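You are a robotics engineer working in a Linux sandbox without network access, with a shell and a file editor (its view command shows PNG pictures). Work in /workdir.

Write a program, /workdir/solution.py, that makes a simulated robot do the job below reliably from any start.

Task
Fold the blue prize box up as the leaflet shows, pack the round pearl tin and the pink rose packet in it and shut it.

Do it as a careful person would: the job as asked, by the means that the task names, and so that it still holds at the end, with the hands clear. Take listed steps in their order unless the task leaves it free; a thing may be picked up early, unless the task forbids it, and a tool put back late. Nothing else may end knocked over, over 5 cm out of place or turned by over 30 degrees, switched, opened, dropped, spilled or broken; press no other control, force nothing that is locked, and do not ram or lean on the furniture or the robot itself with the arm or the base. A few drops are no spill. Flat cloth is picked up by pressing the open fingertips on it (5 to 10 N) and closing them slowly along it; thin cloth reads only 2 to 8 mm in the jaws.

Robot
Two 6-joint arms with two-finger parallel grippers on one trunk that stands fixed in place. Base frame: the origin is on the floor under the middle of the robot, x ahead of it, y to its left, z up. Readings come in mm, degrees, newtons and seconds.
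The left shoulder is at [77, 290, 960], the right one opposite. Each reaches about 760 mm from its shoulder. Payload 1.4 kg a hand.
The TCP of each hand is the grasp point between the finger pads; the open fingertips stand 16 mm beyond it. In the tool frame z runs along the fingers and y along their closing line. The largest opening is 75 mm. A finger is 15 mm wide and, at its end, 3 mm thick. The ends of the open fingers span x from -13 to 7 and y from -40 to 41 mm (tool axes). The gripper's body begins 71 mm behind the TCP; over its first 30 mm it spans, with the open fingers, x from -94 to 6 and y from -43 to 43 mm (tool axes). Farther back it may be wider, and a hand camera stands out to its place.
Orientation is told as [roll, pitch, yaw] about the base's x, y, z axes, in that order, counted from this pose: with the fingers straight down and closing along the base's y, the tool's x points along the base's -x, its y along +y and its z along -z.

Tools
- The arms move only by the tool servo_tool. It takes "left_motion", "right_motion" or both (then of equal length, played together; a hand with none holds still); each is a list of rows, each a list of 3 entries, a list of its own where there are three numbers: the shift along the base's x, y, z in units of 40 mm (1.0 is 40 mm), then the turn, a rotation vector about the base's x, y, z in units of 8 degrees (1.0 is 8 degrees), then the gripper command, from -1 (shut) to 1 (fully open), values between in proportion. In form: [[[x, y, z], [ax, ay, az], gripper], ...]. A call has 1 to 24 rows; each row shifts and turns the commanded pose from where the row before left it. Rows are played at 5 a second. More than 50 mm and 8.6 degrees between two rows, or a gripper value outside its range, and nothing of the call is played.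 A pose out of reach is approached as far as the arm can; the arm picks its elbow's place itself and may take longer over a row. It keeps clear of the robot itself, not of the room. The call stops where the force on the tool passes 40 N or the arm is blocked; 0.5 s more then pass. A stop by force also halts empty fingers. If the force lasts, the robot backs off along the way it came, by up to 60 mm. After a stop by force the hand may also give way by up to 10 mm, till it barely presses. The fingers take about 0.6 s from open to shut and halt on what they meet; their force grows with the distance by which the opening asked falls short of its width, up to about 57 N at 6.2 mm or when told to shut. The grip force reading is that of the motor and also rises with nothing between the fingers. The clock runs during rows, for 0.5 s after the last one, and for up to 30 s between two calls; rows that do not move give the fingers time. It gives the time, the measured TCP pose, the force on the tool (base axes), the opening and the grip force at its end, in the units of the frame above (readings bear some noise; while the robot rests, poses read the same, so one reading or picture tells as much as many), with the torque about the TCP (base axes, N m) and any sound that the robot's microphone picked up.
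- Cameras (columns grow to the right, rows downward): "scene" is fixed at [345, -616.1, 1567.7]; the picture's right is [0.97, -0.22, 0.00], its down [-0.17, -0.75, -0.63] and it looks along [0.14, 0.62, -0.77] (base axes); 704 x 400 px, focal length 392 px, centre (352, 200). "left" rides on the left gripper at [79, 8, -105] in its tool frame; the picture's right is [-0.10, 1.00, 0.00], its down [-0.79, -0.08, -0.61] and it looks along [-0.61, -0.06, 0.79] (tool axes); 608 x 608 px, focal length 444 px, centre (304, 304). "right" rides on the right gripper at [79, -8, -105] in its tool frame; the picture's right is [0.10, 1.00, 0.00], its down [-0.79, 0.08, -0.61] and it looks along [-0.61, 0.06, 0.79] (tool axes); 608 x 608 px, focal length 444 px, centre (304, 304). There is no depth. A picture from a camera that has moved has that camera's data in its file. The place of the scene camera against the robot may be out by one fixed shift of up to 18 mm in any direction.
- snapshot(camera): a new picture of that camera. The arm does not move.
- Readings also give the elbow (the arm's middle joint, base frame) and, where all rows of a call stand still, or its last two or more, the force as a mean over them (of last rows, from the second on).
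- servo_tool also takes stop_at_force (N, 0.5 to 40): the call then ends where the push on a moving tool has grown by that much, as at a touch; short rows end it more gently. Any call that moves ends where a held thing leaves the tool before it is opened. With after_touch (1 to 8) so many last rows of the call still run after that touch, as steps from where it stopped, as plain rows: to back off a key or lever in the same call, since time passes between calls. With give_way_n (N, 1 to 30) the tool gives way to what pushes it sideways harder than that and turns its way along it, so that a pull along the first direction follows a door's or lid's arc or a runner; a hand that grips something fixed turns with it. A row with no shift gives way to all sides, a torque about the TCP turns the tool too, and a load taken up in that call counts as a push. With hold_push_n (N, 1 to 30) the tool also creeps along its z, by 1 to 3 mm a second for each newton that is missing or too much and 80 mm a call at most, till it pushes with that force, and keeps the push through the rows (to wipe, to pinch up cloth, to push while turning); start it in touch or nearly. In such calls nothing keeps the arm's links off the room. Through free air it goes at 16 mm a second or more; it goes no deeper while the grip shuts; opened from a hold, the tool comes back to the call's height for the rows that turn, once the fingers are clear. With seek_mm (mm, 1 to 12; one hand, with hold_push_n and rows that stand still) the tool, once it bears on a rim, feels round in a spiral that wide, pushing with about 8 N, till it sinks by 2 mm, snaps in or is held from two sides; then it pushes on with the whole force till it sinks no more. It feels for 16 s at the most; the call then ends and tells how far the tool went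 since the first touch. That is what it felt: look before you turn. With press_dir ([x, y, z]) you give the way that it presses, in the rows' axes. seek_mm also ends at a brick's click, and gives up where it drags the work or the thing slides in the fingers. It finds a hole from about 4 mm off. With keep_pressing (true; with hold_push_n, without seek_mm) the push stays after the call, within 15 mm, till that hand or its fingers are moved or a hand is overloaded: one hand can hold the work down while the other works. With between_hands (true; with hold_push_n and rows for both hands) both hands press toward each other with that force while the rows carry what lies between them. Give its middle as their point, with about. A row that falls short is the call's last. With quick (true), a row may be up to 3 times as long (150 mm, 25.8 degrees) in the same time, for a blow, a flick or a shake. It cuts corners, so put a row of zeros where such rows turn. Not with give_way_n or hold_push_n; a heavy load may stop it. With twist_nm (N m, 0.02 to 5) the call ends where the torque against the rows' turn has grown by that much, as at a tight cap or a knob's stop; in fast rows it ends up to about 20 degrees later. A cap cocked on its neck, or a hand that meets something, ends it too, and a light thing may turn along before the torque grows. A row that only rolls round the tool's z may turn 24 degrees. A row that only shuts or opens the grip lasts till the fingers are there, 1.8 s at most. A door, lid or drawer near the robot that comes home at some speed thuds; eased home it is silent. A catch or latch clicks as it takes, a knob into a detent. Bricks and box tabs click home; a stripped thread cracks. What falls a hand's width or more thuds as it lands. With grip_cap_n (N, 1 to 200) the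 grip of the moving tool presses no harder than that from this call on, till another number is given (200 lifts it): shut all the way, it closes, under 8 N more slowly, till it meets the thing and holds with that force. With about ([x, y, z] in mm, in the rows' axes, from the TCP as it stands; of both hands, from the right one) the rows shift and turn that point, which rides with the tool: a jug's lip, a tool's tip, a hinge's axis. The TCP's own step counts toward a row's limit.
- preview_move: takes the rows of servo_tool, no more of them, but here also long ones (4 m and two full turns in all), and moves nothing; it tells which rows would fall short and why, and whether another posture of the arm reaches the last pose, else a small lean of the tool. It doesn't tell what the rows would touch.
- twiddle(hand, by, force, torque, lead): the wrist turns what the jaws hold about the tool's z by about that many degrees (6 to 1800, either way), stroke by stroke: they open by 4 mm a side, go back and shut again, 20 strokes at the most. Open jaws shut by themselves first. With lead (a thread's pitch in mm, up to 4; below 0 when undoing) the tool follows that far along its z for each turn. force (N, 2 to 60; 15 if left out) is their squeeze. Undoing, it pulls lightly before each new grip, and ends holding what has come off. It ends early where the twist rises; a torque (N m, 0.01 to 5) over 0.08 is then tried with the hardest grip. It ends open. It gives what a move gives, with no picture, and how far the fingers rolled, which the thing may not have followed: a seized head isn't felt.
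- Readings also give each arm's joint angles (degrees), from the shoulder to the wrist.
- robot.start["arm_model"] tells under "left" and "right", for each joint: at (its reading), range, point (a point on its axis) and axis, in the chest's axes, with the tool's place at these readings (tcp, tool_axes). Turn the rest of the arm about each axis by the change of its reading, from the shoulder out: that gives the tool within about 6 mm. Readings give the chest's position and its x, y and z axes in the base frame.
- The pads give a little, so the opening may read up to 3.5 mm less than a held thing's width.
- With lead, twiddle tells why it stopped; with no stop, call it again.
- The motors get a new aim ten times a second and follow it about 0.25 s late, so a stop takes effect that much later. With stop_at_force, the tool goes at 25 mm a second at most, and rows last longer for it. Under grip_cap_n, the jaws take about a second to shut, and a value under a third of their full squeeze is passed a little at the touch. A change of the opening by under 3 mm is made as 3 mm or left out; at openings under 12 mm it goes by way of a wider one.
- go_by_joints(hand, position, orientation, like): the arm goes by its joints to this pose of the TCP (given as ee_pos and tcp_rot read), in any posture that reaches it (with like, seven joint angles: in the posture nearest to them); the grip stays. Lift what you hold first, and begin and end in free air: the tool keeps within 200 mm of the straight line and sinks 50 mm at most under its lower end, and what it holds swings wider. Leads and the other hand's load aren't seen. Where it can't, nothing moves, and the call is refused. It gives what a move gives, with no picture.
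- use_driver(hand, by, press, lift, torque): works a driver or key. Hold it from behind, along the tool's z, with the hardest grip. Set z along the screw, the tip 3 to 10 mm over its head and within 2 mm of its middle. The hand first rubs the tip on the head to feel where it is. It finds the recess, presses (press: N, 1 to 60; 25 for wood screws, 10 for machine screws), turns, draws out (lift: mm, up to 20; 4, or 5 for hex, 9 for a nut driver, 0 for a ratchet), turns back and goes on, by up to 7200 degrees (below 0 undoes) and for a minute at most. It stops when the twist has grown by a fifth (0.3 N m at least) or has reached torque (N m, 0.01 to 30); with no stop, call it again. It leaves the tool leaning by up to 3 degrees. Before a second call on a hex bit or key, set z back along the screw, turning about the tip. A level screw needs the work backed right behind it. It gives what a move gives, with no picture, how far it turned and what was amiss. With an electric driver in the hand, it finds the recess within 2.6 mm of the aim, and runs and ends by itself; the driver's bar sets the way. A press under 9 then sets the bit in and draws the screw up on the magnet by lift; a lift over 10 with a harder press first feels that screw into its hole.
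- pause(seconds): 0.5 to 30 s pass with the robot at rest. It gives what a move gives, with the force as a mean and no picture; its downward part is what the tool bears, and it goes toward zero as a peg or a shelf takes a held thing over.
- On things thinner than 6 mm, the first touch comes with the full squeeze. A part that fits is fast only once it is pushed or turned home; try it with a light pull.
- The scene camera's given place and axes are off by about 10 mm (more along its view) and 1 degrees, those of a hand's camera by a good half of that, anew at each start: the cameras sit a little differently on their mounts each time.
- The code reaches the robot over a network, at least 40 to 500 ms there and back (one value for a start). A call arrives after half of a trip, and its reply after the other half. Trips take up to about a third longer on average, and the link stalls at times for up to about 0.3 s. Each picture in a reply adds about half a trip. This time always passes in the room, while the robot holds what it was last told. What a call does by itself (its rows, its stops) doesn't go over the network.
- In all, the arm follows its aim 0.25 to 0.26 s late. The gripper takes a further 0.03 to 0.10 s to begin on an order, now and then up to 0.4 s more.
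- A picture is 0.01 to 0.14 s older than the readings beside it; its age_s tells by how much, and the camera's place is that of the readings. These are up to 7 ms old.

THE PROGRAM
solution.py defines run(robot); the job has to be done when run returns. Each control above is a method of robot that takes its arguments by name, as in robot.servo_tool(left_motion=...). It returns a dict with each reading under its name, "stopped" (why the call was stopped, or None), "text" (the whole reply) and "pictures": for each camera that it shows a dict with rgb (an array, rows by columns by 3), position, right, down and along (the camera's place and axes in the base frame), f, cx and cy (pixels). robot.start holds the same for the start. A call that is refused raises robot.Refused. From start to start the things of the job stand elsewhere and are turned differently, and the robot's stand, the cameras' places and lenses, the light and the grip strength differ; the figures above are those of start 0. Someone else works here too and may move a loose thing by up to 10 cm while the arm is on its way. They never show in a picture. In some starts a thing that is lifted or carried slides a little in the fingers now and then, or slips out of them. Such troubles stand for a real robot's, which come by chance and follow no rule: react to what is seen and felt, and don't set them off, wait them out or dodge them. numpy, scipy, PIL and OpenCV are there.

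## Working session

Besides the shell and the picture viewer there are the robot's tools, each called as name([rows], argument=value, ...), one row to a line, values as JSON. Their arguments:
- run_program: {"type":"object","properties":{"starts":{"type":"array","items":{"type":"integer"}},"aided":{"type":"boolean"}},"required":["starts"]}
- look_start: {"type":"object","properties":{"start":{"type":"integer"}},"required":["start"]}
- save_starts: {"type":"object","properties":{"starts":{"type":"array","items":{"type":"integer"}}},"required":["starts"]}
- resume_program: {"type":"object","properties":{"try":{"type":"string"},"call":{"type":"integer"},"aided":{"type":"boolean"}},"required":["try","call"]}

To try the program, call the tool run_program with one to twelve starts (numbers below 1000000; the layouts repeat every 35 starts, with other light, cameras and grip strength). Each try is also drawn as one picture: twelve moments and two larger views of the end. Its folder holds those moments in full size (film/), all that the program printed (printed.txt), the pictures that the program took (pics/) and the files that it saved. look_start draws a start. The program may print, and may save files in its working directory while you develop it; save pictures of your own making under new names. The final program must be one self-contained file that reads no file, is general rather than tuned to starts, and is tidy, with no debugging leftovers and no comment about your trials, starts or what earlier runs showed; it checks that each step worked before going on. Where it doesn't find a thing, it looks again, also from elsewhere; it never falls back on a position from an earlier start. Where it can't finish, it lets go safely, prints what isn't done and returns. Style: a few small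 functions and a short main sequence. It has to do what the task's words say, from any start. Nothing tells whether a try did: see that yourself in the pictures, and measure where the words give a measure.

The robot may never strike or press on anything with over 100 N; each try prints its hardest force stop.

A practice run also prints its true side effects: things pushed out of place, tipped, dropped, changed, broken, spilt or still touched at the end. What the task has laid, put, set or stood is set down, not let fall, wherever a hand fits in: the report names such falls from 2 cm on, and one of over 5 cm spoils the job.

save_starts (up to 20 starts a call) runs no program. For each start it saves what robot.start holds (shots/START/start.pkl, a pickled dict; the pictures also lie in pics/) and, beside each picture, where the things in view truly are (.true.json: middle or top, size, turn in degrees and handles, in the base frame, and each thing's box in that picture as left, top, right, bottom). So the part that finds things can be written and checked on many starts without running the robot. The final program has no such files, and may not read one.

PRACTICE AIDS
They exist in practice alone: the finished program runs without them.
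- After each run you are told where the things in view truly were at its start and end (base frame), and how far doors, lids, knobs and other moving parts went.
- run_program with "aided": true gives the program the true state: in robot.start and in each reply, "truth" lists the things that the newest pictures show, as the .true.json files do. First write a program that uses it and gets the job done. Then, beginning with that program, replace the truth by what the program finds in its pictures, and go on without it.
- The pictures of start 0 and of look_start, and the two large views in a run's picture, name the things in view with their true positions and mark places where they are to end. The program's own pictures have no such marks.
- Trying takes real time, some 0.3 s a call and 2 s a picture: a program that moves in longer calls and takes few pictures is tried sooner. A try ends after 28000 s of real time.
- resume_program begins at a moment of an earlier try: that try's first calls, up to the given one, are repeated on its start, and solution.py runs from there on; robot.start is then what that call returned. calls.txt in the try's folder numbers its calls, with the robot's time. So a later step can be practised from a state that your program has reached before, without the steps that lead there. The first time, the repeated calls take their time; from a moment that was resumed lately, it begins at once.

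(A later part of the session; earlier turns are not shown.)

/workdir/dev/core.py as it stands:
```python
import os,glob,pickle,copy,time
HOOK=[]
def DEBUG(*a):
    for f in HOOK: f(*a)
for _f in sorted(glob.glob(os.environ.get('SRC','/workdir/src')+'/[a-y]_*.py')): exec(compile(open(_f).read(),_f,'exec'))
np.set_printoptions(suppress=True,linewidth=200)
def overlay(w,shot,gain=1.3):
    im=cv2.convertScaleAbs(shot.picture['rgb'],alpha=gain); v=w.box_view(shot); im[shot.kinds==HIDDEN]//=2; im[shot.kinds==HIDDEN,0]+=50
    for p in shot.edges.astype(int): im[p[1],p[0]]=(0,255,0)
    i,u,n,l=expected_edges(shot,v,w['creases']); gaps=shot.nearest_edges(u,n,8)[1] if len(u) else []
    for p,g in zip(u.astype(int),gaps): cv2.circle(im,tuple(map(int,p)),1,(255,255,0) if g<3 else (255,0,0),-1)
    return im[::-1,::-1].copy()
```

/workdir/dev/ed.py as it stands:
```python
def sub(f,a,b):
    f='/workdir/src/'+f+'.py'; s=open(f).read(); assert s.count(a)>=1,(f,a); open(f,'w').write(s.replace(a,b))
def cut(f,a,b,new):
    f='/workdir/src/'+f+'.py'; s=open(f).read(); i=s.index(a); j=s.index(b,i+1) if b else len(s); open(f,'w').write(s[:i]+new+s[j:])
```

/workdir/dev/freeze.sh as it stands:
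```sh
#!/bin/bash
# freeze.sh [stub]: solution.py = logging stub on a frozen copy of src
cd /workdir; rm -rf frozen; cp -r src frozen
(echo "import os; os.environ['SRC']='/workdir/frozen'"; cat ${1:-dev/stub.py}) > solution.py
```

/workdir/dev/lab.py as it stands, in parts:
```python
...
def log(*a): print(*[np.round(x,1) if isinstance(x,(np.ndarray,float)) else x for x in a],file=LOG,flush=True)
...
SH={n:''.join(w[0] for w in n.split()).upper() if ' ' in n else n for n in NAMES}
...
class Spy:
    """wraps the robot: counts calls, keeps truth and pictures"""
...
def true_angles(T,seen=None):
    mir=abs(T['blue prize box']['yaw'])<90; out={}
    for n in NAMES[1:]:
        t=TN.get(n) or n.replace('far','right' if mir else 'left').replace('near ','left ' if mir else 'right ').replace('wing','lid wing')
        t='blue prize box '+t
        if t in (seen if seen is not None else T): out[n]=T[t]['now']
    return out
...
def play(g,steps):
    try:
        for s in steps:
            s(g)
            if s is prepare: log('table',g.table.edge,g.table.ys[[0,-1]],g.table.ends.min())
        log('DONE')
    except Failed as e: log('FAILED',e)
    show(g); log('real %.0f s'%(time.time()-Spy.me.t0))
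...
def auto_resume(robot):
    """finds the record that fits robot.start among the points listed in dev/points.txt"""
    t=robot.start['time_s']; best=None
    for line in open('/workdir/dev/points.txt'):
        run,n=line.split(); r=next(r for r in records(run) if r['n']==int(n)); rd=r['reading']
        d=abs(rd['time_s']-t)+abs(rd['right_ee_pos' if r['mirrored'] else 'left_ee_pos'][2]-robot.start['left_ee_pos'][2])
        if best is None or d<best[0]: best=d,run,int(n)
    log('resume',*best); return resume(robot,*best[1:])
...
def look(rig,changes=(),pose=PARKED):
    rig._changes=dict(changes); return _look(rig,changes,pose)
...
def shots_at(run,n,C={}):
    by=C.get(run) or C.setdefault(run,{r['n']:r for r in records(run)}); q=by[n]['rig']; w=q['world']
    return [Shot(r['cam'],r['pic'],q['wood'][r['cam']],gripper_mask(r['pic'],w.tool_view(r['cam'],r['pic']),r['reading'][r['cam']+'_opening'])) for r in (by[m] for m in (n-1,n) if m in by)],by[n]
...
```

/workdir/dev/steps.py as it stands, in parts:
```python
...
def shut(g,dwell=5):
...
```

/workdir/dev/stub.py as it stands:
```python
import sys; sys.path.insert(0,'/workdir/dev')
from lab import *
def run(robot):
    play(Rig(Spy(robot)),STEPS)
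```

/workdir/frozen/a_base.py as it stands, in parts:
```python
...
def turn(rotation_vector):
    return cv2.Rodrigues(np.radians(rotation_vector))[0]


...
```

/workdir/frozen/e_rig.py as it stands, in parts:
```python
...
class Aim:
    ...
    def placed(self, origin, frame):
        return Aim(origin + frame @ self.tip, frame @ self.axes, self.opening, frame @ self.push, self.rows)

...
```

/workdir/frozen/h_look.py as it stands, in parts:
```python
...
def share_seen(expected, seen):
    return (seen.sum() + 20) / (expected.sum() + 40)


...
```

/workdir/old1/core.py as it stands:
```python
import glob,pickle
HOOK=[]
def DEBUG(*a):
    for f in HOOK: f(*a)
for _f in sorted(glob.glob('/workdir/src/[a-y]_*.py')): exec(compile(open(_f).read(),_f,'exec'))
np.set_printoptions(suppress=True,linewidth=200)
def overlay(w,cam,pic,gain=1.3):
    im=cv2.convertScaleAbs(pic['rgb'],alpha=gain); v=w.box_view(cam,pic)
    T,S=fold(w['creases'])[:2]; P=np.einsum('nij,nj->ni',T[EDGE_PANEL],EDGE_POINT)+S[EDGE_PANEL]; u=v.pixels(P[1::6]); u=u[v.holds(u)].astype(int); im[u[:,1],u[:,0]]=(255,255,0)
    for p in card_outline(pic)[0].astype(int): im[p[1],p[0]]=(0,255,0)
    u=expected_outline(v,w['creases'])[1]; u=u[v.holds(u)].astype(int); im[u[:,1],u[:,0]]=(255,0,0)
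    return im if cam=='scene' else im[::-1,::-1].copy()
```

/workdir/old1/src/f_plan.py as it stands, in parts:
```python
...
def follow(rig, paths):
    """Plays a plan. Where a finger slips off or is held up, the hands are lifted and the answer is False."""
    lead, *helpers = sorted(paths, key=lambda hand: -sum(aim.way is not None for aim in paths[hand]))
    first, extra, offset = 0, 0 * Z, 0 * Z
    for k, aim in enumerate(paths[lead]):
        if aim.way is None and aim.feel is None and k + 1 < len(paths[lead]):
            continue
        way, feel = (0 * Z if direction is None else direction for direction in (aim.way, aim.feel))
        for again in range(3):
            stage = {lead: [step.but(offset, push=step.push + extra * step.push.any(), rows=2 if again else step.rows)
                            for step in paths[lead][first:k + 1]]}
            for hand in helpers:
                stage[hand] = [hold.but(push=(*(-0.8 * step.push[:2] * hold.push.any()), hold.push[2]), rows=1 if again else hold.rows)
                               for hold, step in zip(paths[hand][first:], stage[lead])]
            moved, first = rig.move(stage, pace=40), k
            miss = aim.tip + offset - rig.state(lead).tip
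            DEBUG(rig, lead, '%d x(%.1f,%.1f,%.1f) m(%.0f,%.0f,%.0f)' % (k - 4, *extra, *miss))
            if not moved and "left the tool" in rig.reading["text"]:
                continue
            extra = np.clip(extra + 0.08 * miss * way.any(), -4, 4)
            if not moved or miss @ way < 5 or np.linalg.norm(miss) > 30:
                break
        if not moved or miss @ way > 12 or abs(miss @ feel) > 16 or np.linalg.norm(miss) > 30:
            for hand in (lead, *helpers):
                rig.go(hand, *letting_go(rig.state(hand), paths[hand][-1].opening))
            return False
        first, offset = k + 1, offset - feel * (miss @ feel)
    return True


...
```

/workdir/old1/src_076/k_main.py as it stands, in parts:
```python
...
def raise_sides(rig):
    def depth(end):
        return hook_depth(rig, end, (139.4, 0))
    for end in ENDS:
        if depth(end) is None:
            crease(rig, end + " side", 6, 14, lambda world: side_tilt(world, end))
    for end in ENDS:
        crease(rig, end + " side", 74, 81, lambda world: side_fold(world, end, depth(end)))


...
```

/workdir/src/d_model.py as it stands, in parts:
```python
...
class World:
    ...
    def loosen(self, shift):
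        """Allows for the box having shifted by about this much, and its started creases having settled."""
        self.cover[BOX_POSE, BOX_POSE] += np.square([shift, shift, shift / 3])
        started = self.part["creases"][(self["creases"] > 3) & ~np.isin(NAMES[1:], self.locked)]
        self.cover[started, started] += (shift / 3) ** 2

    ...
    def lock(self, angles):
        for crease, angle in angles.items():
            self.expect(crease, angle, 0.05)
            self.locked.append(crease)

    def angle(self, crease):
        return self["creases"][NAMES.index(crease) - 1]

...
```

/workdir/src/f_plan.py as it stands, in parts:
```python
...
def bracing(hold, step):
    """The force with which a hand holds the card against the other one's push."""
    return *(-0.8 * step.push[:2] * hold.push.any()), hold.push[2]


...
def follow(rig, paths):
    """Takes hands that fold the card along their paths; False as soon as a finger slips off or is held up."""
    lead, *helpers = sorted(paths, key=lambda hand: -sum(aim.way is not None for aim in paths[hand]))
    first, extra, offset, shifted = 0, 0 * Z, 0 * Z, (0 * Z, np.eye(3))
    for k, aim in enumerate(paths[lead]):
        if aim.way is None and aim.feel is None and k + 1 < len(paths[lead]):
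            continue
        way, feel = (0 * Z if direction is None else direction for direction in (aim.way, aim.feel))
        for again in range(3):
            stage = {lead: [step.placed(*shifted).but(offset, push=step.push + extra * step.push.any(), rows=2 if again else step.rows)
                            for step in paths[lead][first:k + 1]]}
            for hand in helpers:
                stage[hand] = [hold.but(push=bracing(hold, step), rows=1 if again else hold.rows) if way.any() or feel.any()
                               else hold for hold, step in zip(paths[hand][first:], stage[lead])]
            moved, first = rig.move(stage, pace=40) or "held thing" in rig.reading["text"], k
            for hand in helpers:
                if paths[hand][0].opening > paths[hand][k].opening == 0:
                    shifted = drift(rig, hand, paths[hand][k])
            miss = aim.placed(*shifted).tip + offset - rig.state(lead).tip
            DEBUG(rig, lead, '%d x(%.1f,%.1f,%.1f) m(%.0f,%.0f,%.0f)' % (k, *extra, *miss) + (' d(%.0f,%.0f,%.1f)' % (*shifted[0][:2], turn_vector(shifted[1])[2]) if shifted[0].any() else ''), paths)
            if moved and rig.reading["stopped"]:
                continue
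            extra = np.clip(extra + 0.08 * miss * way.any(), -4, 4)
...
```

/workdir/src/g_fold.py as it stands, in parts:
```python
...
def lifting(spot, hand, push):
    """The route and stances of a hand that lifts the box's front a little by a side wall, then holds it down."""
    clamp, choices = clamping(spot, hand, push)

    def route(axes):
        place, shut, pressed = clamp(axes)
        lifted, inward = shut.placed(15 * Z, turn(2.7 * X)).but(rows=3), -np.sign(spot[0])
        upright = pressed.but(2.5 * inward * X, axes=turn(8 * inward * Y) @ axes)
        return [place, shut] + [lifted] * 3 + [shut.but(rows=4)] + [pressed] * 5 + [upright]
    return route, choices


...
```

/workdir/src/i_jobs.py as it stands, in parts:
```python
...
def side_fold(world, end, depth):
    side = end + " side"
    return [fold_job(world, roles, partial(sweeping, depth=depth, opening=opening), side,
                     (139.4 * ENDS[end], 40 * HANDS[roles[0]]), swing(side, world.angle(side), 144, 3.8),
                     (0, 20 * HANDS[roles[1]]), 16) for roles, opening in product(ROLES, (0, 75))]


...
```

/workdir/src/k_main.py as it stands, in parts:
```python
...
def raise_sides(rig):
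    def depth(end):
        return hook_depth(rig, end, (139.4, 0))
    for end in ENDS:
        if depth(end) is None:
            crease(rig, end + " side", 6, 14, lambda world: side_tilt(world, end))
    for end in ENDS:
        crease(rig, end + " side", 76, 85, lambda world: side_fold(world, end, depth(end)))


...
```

resume_program(try="077_start8", call=202, aided=true)

```text
start 8: the program ran to its end; ended at 589 s after 80 calls; force stops 0; side effects: none; picture: runs/079_start8/film.png
truly, at the start (base frame, mm): blue prize box middle [492.0, -114.0, 751.0], turned -179.0 degrees; round pearl tin middle [446.0, 141.0, 760.0], turned 119.0 degrees; blue prize box inside top [492.0, -116.0, 753.0], turned -179.0 degrees; pink rose packet middle [598.0, -521.0, 760.0], turned -9.0 degrees; blue prize box right back ear middle [378.0, -221.0, 751.0], turned to 0.0 degrees (shut 90.0, open 0.0); blue prize box right lid wing middle [389.0, -325.0, 751.0], turned to 0.0 degrees (shut 90.0, open 0.0); blue prize box right side middle [376.0, -116.0, 751.0], turned to 0.0 degrees (shut 90.0, open 0.0); blue prize box back wall middle [493.0, -220.0, 751.0], turned to -0.0 degrees (shut 90.0, open 0.0); blue prize box lid middle [495.0, -321.0, 751.0], turned to 0.0 degrees (shut 90.0, open 0.0); blue prize box right front ear middle [375.0, -8.0, 751.0], turned to -0.0 degrees (shut 90.0, open 0.0); blue prize box lid flap middle [496.0, -417.0, 751.0], turned to 0.0 degrees (shut 90.0, open 0.0); blue prize box front wall middle [491.0, -9.0, 751.0], turned to -0.0 degrees (shut 90.0, open 0.0); blue prize box left back ear middle [609.0, -218.0, 751.0], turned to 0.0 degrees (shut 90.0, open 0.0); blue prize box left lid wing middle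 [600.0, -322.0, 751.0], turned to 0.0 degrees (shut 90.0, open 0.0); blue prize box wall top middle [490.0, 19.0, 751.0], turned to -0.0 degrees (shut 90.0, open 0.0); blue prize box left side middle [608.0, -113.0, 751.0], turned to 0.0 degrees (shut 90.0, open 0.0)
truly, at the end (base frame, mm): blue prize box middle [437.0, 19.0, 751.0], turned 179.0 degrees; round pearl tin middle [573.0, 248.0, 760.0], turned 119.0 degrees; blue prize box inside top [437.0, 17.0, 753.0], turned 179.0 degrees; pink rose packet middle [598.0, -521.0, 760.0], turned -9.0 degrees; blue prize box lid flap middle [431.0, -283.0, 752.0], turned to 0.3 degrees (shut 90.0, open 0.0); blue prize box right lid wing middle [327.0, -188.0, 752.0], turned to 0.4 degrees (shut 90.0, open 0.0); blue prize box lid middle [433.0, -187.0, 752.0], turned to -0.0 degrees (shut 90.0, open 0.0); blue prize box wall top middle [439.0, 130.0, 793.0], turned to 39.3 degrees (shut 90.0, open 0.0); blue prize box inner wall middle [439.0, 108.0, 805.0], turned to 67.8 degrees (shut 90.0, open 0.0); blue prize box right front ear middle [373.0, 99.0, 779.0], turned to 88.1 degrees (shut 90.0, open 0.0); blue prize box front wall middle [439.0, 115.0, 771.0], turned to 52.2 degrees (shut 90.0, open 0.0); blue prize box right back ear middle [366.0, -65.0, 779.0], turned to 74.7 degrees (shut 90.0, open 0.0); blue prize box left lid wing middle [538.0, -193.0, 752.0], turned to 1.1 degrees (shut 90.0, open 0.0); blue prize box back wall middle [435.0, -87.0, 752.0], turned to 0.0 degrees (shut 90.0, open 0.0); blue prize box left front ear middle [504.0, 98.0, 779.0], turned to 85.0 degrees (shut 90.0, open 0.0); blue prize box left back ear middle [503.0, -62.0, 779.0], turned to 87.0 degrees (shut 90.0, open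 0.0)
truly, parts that move: blue prize box right back ear turns from 90 (shut) to 0 (open) degrees: 0 at the start, -7.8 to 153 on the way, 74.7 at the end; blue prize box right lid wing turns from 90 (shut) to 0 (open) degrees: 0 at the start, 0 to 0.5 on the way, 0.4 at the end; blue prize box right side turns from 90 (shut) to 0 (open) degrees: 0 at the start, -1.7 to 138.3 on the way, 82.1 at the end; blue prize box back wall turns from 90 (shut) to 0 (open) degrees: -0 at the start, -1.3 to 4 on the way, 0 at the end; blue prize box lid turns from 90 (shut) to 0 (open) degrees: 0 at the start, -0.4 to 2.6 on the way, -0 at the end; blue prize box right front ear turns from 90 (shut) to 0 (open) degrees: -0 at the start, -7.8 to 157 on the way, 88.1 at the end; blue prize box lid flap turns from 90 (shut) to 0 (open) degrees: 0 at the start, 0 to 0.4 on the way, 0.3 at the end; blue prize box front wall turns from 90 (shut) to 0 (open) degrees: -0 at the start, -0 to 90.6 on the way, 52.2 at the end
```

```bash
cd /workdir; cat > dev/R <<'EOF'
#!/bin/bash
# R run: the roll from step 12 on
bash /workdir/dev/S $1 'rolling' ${2:-1} | awk -v f=${3:-13} 'NR<=2||$1+0>=f||/look|!/' | sed 's/ d([^)]*)//; s/ r([^)]*)//; s/ [FN]FE=[0-9\/]*//g'
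EOF
for d in $(ls runs | tail -2); do bash dev/R $d; bash dev/B $d; done
```

```text
== 227 rolling the front wall t=421
 plan 1s l lean(-10,29) yaw 5 o0 r lean(-7,-30) yaw 95 o40
13 m(-3,2,-2) l(-1,75,77) front=91 rim=14 inner=12
14 m(-3,3,-4) l(-1,63,65) rim=34
15 m(0,-4,1) l(-3,69,52) rim=44 inner=10
16 m(0,1,-6) l(-4,63,45) rim=70 inner=24 FS=86
16 m(0,1,-4) l(-4,63,44) rim=72 inner=30
17 m(5,-1,8) l(-10,56,17) front=89 inner=70
18 m(7,1,7) l(-11,61,13) rim=77 inner=83 FS=88
20 m(8,-1,6) l(-13,70,15) o 9.9 rim=70 inner=110 y=7
23 m(6,-5,8) l(-12,75,6) rim=73 inner=108 x=384 y=10 yaw=2
24 m(-6,-0,0) l(-1,74,15)
look 253 0.93 (382,6,1) e(-3,-4,-0.7) front=89/90 rim=81/72 inner=98/107 FS=90 NS=90
## 078_start1: roll,press,CLICK,DONE, 263  front=90 rim=80 inner=99 FS=89 FFE=90 FBE=86 NS=89 NFE=90 NBE=90 x=385 y=9 yaw=2 real 67 s 
== 205 rolling the front wall t=433
 plan 1s l lean(-0,22) yaw 0 o0 r lean(-8,-20) yaw 93 o40
13 m(2,-2,2) l(-13,74,73) rim=14 inner=11
14 m(2,0,1) l(-13,61,60) rim=37
15 m(0,1,2) l(-11,60,52) rim=51
16 m(2,4,-2) l(-12,56,41) rim=71 inner=36 FS=87
17 m(0,1,3) l(-11,49,22) inner=60
18 m(-0,2,2) l(-11,55,18) inner=84
20 m(2,-1,2) l(-13,66,19) o 9.9 rim=69 inner=111 y=5
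23 m(-0,-4,8) l(-12,71,6) y=7 yaw=2
24 m(1,-1,7) l(-13,70,8) rim=66
look 230 0.71 (412,27,-3) e(-5,-4,-0.6) front=90/51 rim=81/37 inner=98/64 FS=90 NS=90/82 NBE=88/77
## 079_start8: roll,roll,mv,press,press,DONE, 282  front=52 rim=39 inner=68 FS=83 FFE=85 FBE=87 NS=82 NFE=88 NBE=75 x=437 y=19 real 163 s 
```

```bash
cd /workdir; grep '^look' runs/079_start8/log.txt | cut -c1-170; grep -h '^look' runs/077*/log.txt | grep -o ' [FN]S=[7-9][0-9]/[0-9]*' | tr -d '\n'; echo; bash dev/S 077_start8 'far side' 2
```

```text
look 205 0.98 (432,15,1) e(-3,-5,-0.8)
look 230 0.71 (412,27,-3) e(-5,-4,-0.6) front=90/51 rim=81/37 inner=98/64 FS=90 FFE=90/85 NS=90/82 NBE=88/77
look 233 0.94 (414,27,-3) e(-3,-4,-0.8) front=53/51 rim=41/37 inner=61/64 NFE=91/87 NBE=87/77
look 245 0.96 (436,18,-0) e(-4,-4,-0.4) NS=85/82 NFE=91/87 NBE=83/77
look 266 0.85 (432,14,-2) e(-5,-5,-0.6) front=89/52 rim=81/39 inner=98/68 FS=90 FFE=90/85 NS=90 NBE=78/75
look 274 0.89 (432,14,-2) e(-5,-5,-0.6) front=89/52 rim=81/39 inner=98/68 FFE=90/85 NBE=78/75
look 282 0.89 (432,14,-1) e(-5,-5,-0.5) front=89/52 rim=81/39 inner=98/68 FFE=90/85 NBE=78/75
 NS=92/91 NS=90/91
== 67 folding the far side t=141
 plan 13s r lean(2,-30) yaw 89 o75 l lean(-0,20) yaw 58 o0
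3 m(1,-2,-2) r(99,-38,8) l(1,22,5) FS=18
4 m(1,-2,-3) r(93,-38,22) l(1,22,5) FS=37
5 m(-1,-2,2) r(88,-38,28) l(1,22,4) FS=46
6 m(-1,-1,3) r(85,-39,34) l(1,22,5) FS=63
7 m(0,0,3) r(85,-40,39) l(1,22,5) FS=81
8 m(-1,-0,-0) r(74,-40,41) l(1,22,5) FS=96
9 m(-0,-0,1) r(63,-40,38) l(1,22,5) FS=115
10 m(1,0,1) r(52,-40,33) l(1,21,5) front=0 FS=134
11 m(-5,-0,-5) r(52,-40,31) l(2,21,5) FFE=-2 FBE=-2
11 m(-5,-0,-5) r(51,-40,31) l(2,22,5) FS=136
11 m(-4,-1,-4) r(51,-39,31) l(2,22,5) FFE=-5 FBE=-5
12 m(-4,-0,-4) r(50,-40,30) l(2,22,5) FS=138 FFE=-8 FBE=-8
12 m(-4,-0,-3) r(50,-40,30) l(1,22,5)
12 m(-4,-1,-4) r(50,-39,30) l(1,21,5)
16 m(-2,2,1) r(77,-42,84) l(3,19,86) FS=82 FFE=-1 FBE=-1
look 92 0.92 (399,10,0) e(-2,-3,-0.7) FS=84
```

```bash
cd /workdir/dev; python - <<'EOF'
from ed import *
sub('g_fold','''[pressed] * 5 + [upright]
''','''[pressed] * 5 + [upright] * 4 + [upright.but(opening=20, push=0 * Z)] * 2 + [upright]
''')
EOF
cat > x_roll.py <<'EOF'
import sys; sys.path.insert(0,'/workdir/dev')
from lab import *
def fine(rig,kind,a,paths=None):
    if kind=='left': A=true_angles(Spy.me.T); log('     ~',*['%s %.1f'%(SH[k],A[k]) for k in TRAY])
HOOK.append(fine)
def run(robot):
    g=auto_resume(robot); look(g,g._changes); play(g,[roll_front])
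EOF
cd ..; bash dev/freeze.sh dev/x_roll.py
```

```text
(no output)
```

resume_program(try="077_start8", call=202, aided=true)

```text
start 8: the program ran to its end; ended at 494 s after 35 calls; force stops 0; side effects: none; picture: runs/080_start8/film.png
truly, at the start (base frame, mm): blue prize box middle [492.0, -114.0, 751.0], turned -179.0 degrees; round pearl tin middle [446.0, 141.0, 760.0], turned 119.0 degrees; blue prize box inside top [492.0, -116.0, 753.0], turned -179.0 degrees; pink rose packet middle [598.0, -521.0, 760.0], turned -9.0 degrees; blue prize box right back ear middle [378.0, -221.0, 751.0], turned to 0.0 degrees (shut 90.0, open 0.0); blue prize box right lid wing middle [389.0, -325.0, 751.0], turned to 0.0 degrees (shut 90.0, open 0.0); blue prize box right side middle [376.0, -116.0, 751.0], turned to 0.0 degrees (shut 90.0, open 0.0); blue prize box back wall middle [493.0, -220.0, 751.0], turned to -0.0 degrees (shut 90.0, open 0.0); blue prize box lid middle [495.0, -321.0, 751.0], turned to 0.0 degrees (shut 90.0, open 0.0); blue prize box right front ear middle [375.0, -8.0, 751.0], turned to -0.0 degrees (shut 90.0, open 0.0); blue prize box lid flap middle [496.0, -417.0, 751.0], turned to 0.0 degrees (shut 90.0, open 0.0); blue prize box front wall middle [491.0, -9.0, 751.0], turned to -0.0 degrees (shut 90.0, open 0.0); blue prize box left back ear middle [609.0, -218.0, 751.0], turned to 0.0 degrees (shut 90.0, open 0.0); blue prize box left lid wing middle [600.0, -322.0, 751.0], turned to 0.0 degrees (shut 90.0, open 0.0); blue prize box wall top middle [490.0, 19.0, 751.0], turned to -0.0 degrees (shut 90.0, open 0.0); blue prize box left side middle [608.0, -113.0, 751.0], turned to 0.0 degrees (shut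 90.0, open 0.0)
truly, at the end (base frame, mm): blue prize box middle [426.0, 24.0, 751.0], turned -174.0 degrees; round pearl tin middle [573.0, 248.0, 760.0], turned 119.0 degrees; blue prize box inside top [427.0, 22.0, 753.0], turned -174.0 degrees; pink rose packet middle [598.0, -521.0, 760.0], turned -9.0 degrees; blue prize box lid flap middle [457.0, -277.0, 752.0], turned to 0.3 degrees (shut 90.0, open 0.0); blue prize box right lid wing middle [343.0, -195.0, 752.0], turned to 0.4 degrees (shut 90.0, open 0.0); blue prize box lid middle [447.0, -181.0, 752.0], turned to -0.0 degrees (shut 90.0, open 0.0); blue prize box wall top middle [419.0, 102.0, 800.0], turned to 83.5 degrees (shut 90.0, open 0.0); blue prize box front wall middle [418.0, 105.0, 776.0], turned to 89.4 degrees (shut 90.0, open 0.0); blue prize box inner wall middle [419.0, 98.0, 777.0], turned to 95.6 degrees (shut 90.0, open 0.0); blue prize box left front ear middle [481.0, 108.0, 776.0], turned to 89.6 degrees (shut 90.0, open 0.0); blue prize box right back ear middle [371.0, -61.0, 775.0], turned to 88.2 degrees (shut 90.0, open 0.0); blue prize box left lid wing middle [553.0, -174.0, 752.0], turned to 1.2 degrees (shut 90.0, open 0.0); blue prize box back wall middle [437.0, -81.0, 752.0], turned to 0.0 degrees (shut 90.0, open 0.0); blue prize box left back ear middle [499.0, -49.0, 776.0], turned to 87.2 degrees (shut 90.0, open 0.0); blue prize box right side middle [336.0, 15.0, 776.0], turned to 91.0 degrees (shut 90.0, open 0.0)
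truly, parts that move: blue prize box right back ear turns from 90 (shut) to 0 (open) degrees: 0 at the start, 0 to 88.5 on the way, 88.2 at the end; blue prize box right lid wing turns from 90 (shut) to 0 (open) degrees: 0 at the start, 0 to 0.4 on the way, 0.4 at the end; blue prize box right side turns from 90 (shut) to 0 (open) degrees: 0 at the start, 0 to 92 on the way, 91 at the end; blue prize box back wall turns from 90 (shut) to 0 (open) degrees: -0 at the start, -1.3 to 1.9 on the way, 0 at the end; blue prize box lid turns from 90 (shut) to 0 (open) degrees: 0 at the start, -0.3 to 0.6 on the way, -0 at the end; blue prize box right front ear turns from 90 (shut) to 0 (open) degrees: -0 at the start, -0 to 90.2 on the way, 89.6 at the end; blue prize box lid flap turns from 90 (shut) to 0 (open) degrees: 0 at the start, 0 to 0.3 on the way, 0.3 at the end; blue prize box front wall turns from 90 (shut) to 0 (open) degrees: -0 at the start, -0 to 90.6 on the way, 89.4 at the end
```

```bash
cd /workdir; cat > dev/F <<'EOF'
#!/bin/bash
grep -v '^ *?\|glance' /workdir/runs/${1:-$(ls /workdir/runs | tail -1)}/log.txt | sed 's/ x([^)]*)//; s/ d([^)]*)//; s/ r([^)]*).*//; s/^[0-9]* \. //; s/; the comm.*//' | awk '/^[0-9]+ m/{if($1>='${2:-12}'){printf "%s",$0;p=1}else p=0;next} /~/{if(p)print;next}1' | sed 's/  */ /g' | cut -c1-150
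EOF
bash dev/F
```

```text
resume 1.0 077_start8 202
look 205 0.98 (432,16,1) e(-3,-4,-0.8)
 plan 2s l lean(-0,22) yaw 0 o0 r lean(-8,-20) yaw 93 o40
12 m(7,6,-2) l(-17,82,79) ~ front 90.5 rim 6.5 inner 5.6 FS 80.3 NS 92.0 FFE 90.8 NFE 90.2
13 m(5,0,1) l(-15,72,74) ~ front 90.6 rim 15.3 inner 12.4 FS 80.3 NS 92.0 FFE 91.9 NFE 90.2
14 m(5,2,-0) l(-15,59,61) ~ front 90.6 rim 38.3 inner 13.1 FS 80.3 NS 92.0 FFE 95.4 NFE 90.2
15 m(1,-1,3) l(-11,62,50) ~ front 90.5 rim 51.4 inner 11.0 FS 81.3 NS 92.0 FFE 97.5 NFE 90.2
16 m(1,1,3) l(-12,59,37) ~ front 90.3 rim 98.3 inner 14.2 FS 90.5 NS 90.0 FFE 92.6 NFE 89.8
17 m(-2,5,-1) l(-8,45,25) ~ front 90.5 rim 98.4 inner 25.6 FS 90.5 NS 90.0 FFE 90.9 NFE 90.0
 ! 223 ['stopped in row 4 (left hand): the held thing left the tool
18 m(1,13,-4) l(-8,47,24) ~ front 90.5 rim 98.2 inner 47.9 FS 90.5 NS 91.6 FFE 90.0 NFE 90.0
18 m(-2,13,-3) l(-7,50,23) ~ front 90.5 rim 98.2 inner 48.4 FS 90.5 NS 91.6 FFE 90.0 NFE 90.0
20 m(-1,10,-7) l(-8,59,27) o 9.6 ~ front 90.5 rim 75.9 inner 104.4 FS 88.6 NS 91.6 FFE 90.0 NFE 90.0
20 m(-0,10,-7) l(-9,59,27) o 9.6 ~ front 90.5 rim 76.0 inner 104.3 FS 88.6 NS 91.6 FFE 90.0 NFE 90.0
20 m(0,9,-6) l(-9,60,27) o 9.6 ~ front 90.5 rim 76.0 inner 104.3 FS 88.6 NS 91.6 FFE 90.0 NFE 90.0
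 ! 230 ['heard: click, click']
23 m(-3,9,5) l(-8,66,9) ~ front 89.5 rim 83.7 inner 96.8 FS 88.9 NS 91.0 FFE 89.6 NFE 89.6
23 m(-3,8,8) l(-9,67,6) ~ front 89.5 rim 83.7 inner 96.8 FS 88.9 NS 91.0 FFE 89.6 NFE 89.6
23 m(-2,8,8) l(-11,69,6) ~ front 89.5 rim 83.7 inner 96.8 FS 88.9 NS 90.9 FFE 89.6 NFE 89.6
24 m(-2,10,5) l(-16,80,10) ~ front 89.5 rim 83.7 inner 96.7 FS 88.9 NS 91.0 FFE 89.6 NFE 89.6
look 237 0.90 (424,20,5) e(-2,-4,-1.0) front=89/89 rim=81/84 inner=98/96 FS=90 FFE=90/90 NS=90/91
DONE
237 front=89 rim=84 inner=96 FS=89 FFE=90 FBE=87 NS=91 NFE=90 NBE=88 x=426 y=24 yaw=6
real 92 s
```

```bash
cd /workdir/dev; python - <<'EOF'
from ed import *
sub('f_plan','''    first, extra, offset, shifted = 0, 0 * Z, 0 * Z, (0 * Z, np.eye(3))
''','''    first, extra, offset = 0, 0 * Z, 0 * Z
    shifted = regripped = 0 * Z, np.eye(3)
''')
sub('f_plan','''                stage[hand] = [hold.but(push=bracing(hold, step), rows=1 if again else hold.rows) if way.any() or feel.any()
                               else hold for hold, step in zip(paths[hand][first:], stage[lead])]
''','''                regripped = shifted if paths[hand][k].opening else regripped
                holds = [hold.placed(*regripped) for hold in paths[hand][first:]]
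                stage[hand] = [hold.but(push=bracing(hold, step), rows=1 if again else hold.rows) if way.any() or feel.any()
                               else hold for hold, step in zip(holds, stage[lead])]
''')
sub('g_fold','''upright = pressed.but(2.5 * inward * X, axes=turn(8 * inward * Y) @ axes)
        return [place, shut] + [lifted] * 3 + [shut.but(rows=4)] + [pressed] * 5 + [upright] * 4 + [upright.but(opening=20, push=0 * Z)] * 2 + [upright]''','''upright = pressed.but(2 * inward * X, axes=turn(6 * inward * Y) @ axes)
        loose = upright.but(opening=20, push=0 * Z)
        return [place, shut] + [lifted] * 3 + [shut.but(rows=4)] + [pressed] * 5 + [upright] * 4 + [loose] * 2 + [upright]''')
sub('g_fold','''a side wall, then holds it down."""
    clamp''','''a side wall, then holds it down.
    It leaves the wall free while the rim comes down beside it."""
    clamp''')
sub('i_jobs','world.angle(side), 144, 3.8)','world.angle(side), 140, 3.8)')
sub('k_main','76, 85, lambda','74, 81, lambda')
EOF
cat v2.py; python - <<'EOF'
from lab import *
ims=[]
for run,n in (('079_start8',266),('080_start8',237)):
    shots,r=shots_at(run,n); w=copy.deepcopy(r['rig']['world']); w.loosen(6); w.lock(TRAY); L=np.array(w.fit(shots)); k=[NAMES.index(c) for c in ('front','rim','inner')]; print(share_seen(*L),(L[1]/(L[0]+1)).round(2))
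    ims+=[overlay(w,s) for s in shots]
cv2.imwrite('../pics/a.png',cv2.resize(np.vstack([np.hstack(ims[:2]),np.hstack(ims[2:])]),None,fx=.8,fy=.8)[...,::-1])
EOF
```

```text
from core import *
from ov import *
import sys
ims=[]
for a in sys.argv[3:]:
    run,n=a.split('/'); r=[r for r in load(run) if r['n']==int(n)][0]
    im=cv2.convertScaleAbs(r['pic']['rgb'] if r['cam']=='scene' else r['pic']['rgb'][::-1,::-1],alpha=1.4); cv2.putText(im,f"{a} {r['cam']}",(3,22),0,.8,(255,255,0),2); ims.append(im)
montage(ims,int(sys.argv[1]),float(sys.argv[2]))
0.8919183690202378 [0.96 0.94 0.94 0.99 0.97 0.98 1.   0.97 0.   0.86 1.   0.68 0.52 0.91 0.98]
0.9350357304857544 [1.   0.98 0.99 0.99 0.96 0.96 1.   0.99 0.   0.99 1.   0.82 0.59 0.99 0.99]
```

```bash
cd /workdir && wc -l src/*.py && cat src/k_main.py && cat dev/freeze.sh
```

```text
  123 src/a_base.py
  126 src/b_box.py
  170 src/c_vision.py
  179 src/d_model.py
  170 src/e_rig.py
  234 src/f_plan.py
  185 src/g_fold.py
  148 src/h_look.py
  164 src/i_jobs.py
  119 src/j_pack.py
  170 src/k_main.py
 1788 total
# ---------------------------------------------------------------- the job

TRAY_PLACE, LID_PLACE = (139.4, 15), (126.9, 80)    # how far the flat edges reach from the middle, and the best y
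BEST_X = 390
BORNE = 104         # how far the box's middle must be from the table's edge for all of its floor to lie on it
SPRUNG = {"front": 52, "rim": 45, "inner": 62}
TRAY = {"front": 89.5, "rim": 81, "inner": 98, "far side": 90, "near side": 90, "far front ear": 90, "near front ear": 90}


def folding_place(rig, reach, y):
    """Where both hands get at the card, with its near edge either well over the table's edge or well inside it."""
    xs = np.arange(355.0, 440)
    overhang = rig.table.edge - (xs - reach)
    room = np.min(rig.table.ends[np.abs(rig.table.ys - y + 70) < 230]) - xs - reach
    costs = (np.abs(xs - BEST_X) + 30 * np.maximum(18 - np.abs(overhang), 0) + 5 * np.maximum(rig.table.edge + 55 - xs, 0)
             + 2 * np.maximum(32 - room, 0))
    return vec(xs[np.argmin(costs)], y, 0)


def hook_depth(rig, end, spot):
    """How far a finger may reach below an edge of the flat card, if that hangs over the table's edge."""
    origin, frame = rig.world.box()
    return 10 if (origin + frame @ vec(spot[0] * ENDS[end], spot[1], 0))[0] < rig.table.edge else None


def until(done, what, attempt, tries=5):
    for _ in range(tries):
        if done():
            return
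        DEBUG(None, 'step', what)
        attempt()
    if not done():
        raise Failed(what + " did not come off")


def is_placed(rig, slack):
    return np.all(np.abs(rig.world.state[BOX_POSE] - rig.place) < slack * vec(1, 2, 0.4))


def bring_box(rig, slack=9):
    """Brings the box to its place, unless it lies that near it."""
    for tries in range(6):
        if is_placed(rig, slack + 2 * tries):
            return
        DEBUG(None, 'step', 'moving the box')
        if carry_out(rig, plan(rig, *(carrying if rig.world.locked else sliding)(rig)), drag):
            way = np.abs(rig.place - rig.world.state[BOX_POSE])
            rig.world.reset(BOX_POSE, rig.place, 3 + 0.15 * way + 0.03 * way.max())
        look(rig)
    raise Failed("the box does not come to its place")


def pull_in(rig):
    """Brings the whole of the box's floor onto the table."""
    rig.place[0] = max(rig.place[0], rig.table.edge + BORNE)
    bring_box(rig)


def work(rig, jobs):
    """Does one of the jobs that come into question.
    If the hands cannot get at the box, it is moved towards the place that suits them best."""
    bring_box(rig, slack=20)
    try:
        carry_out(rig, plan(rig, *jobs(rig.world)))
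    except Failed:
        rig.place[0] += np.clip(BEST_X - rig.place[0], -8, 8)
        bring_box(rig, slack=7)


def crease(rig, name, least, rest, jobs, **others):
    """Works a crease until it stays at the least angle; rest is where it should come to lie."""
    def attempt():
        work(rig, jobs)
        look(rig, {name: rest, **others})
    until(lambda: rig.world.angle(name) > least, "folding the " + name, attempt)


def raise_sides(rig):
    def depth(end):
        return hook_depth(rig, end, (139.4, 0))
    for end in ENDS:
        if depth(end) is None:
            crease(rig, end + " side", 6, 14, lambda world: side_tilt(world, end))
    for end in ENDS:
        crease(rig, end + " side", 74, 81, lambda world: side_fold(world, end, depth(end)))


def roll_front(rig):
    """One try at rolling the front wall. If the tray is then seen to stand, its creases count as locked."""
    work(rig, front_roll)
    tray = deepcopy(rig.world)
    tray.lock(TRAY)
    share, tray = recognise(tray, shots_from(rig, PARKED), TRAY)
    DEBUG(rig, 'look', (share, tray))
    if share > (0.7 if "click" in rig.heard else 0.82):
        rig.world = tray
    else:
        look(rig, SPRUNG)


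def lock_front(rig):
    until(lambda: rig.world.locked, "rolling the front wall", partial(roll_front, rig))
    for _ in range(2):
        if "click" not in rig.heard:
            DEBUG(None, 'step', 'press')
            work(rig, rim_press)
            look(rig)


def raise_wings(rig):
    for end in ENDS:
        if hook_depth(rig, end, (126.9, -205)) is None:
            crease(rig, end + " wing", 7, 16, lambda world: wing_tilt(world, end))
    for end in ENDS:
        crease(rig, end + " wing", 87, 93, lambda world: wing_fold(world, end, hook_depth(rig, end, (126.9, -205))))


def prepare(rig):
    shots = survey(rig)
    rig.table = Table(rig.world, shots)
    rig.obstacles, rig.place = rig.table.obstacles(), folding_place(rig, *TRAY_PLACE)
    rig.gifts = {gift: find_gift(rig, gift, shots) for gift in GIFTS}
    park(rig)
    for gift in GIFTS:
        until(partial(is_aside, rig, gift), f"putting the {gift} aside", partial(put_aside, rig, gift))
    bring_box(rig)


def fold_ears(rig):
    for end in ENDS:
        for ear in (end + " front ear", end + " back ear"):
            crease(rig, ear, 82, 89, partial(ear_fold, ear=ear))
        pull_in(rig)


def move_for_lid(rig):
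    rig.place = folding_place(rig, *LID_PLACE)
    bring_box(rig)


def raise_lid(rig):
    pull_in(rig)
    crease(rig, "back", 8, 14, back_tilt)
    crease(rig, "flap", 55, 69, flap_fold)
    crease(rig, "back", 35, 44, back_fold, lid=13)


def pack_gifts(rig):
    for gift in GIFTS:
        until(partial(is_packed, rig, gift), f"packing the {gift}", partial(pack, rig, gift))


def shut_box(rig):
    crease(rig, "lid", 85, 92, lid_shut, back=89, flap=88)


STEPS = prepare, raise_sides, fold_ears, lock_front, move_for_lid, raise_wings, raise_lid, pack_gifts, shut_box


def run(robot):
    rig, left = Rig(robot), list(STEPS)
    try:
        while left:
            left[0](rig)
            del left[0]
    except (Failed, robot.Refused) as trouble:
        print(f"Stopped: {trouble}. Not done:", ", ".join(step.__name__.replace("_", " ") for step in left))
        with suppress(Failed, robot.Refused):
            let_go(rig, dict.fromkeys(HANDS, 75))
            park(rig)
#!/bin/bash
# freeze.sh [stub]: solution.py = logging stub on a frozen copy of src
cd /workdir; rm -rf frozen; cp -r src frozen
(echo "import os; os.environ['SRC']='/workdir/frozen'"; cat ${1:-dev/stub.py}) > solution.py
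```

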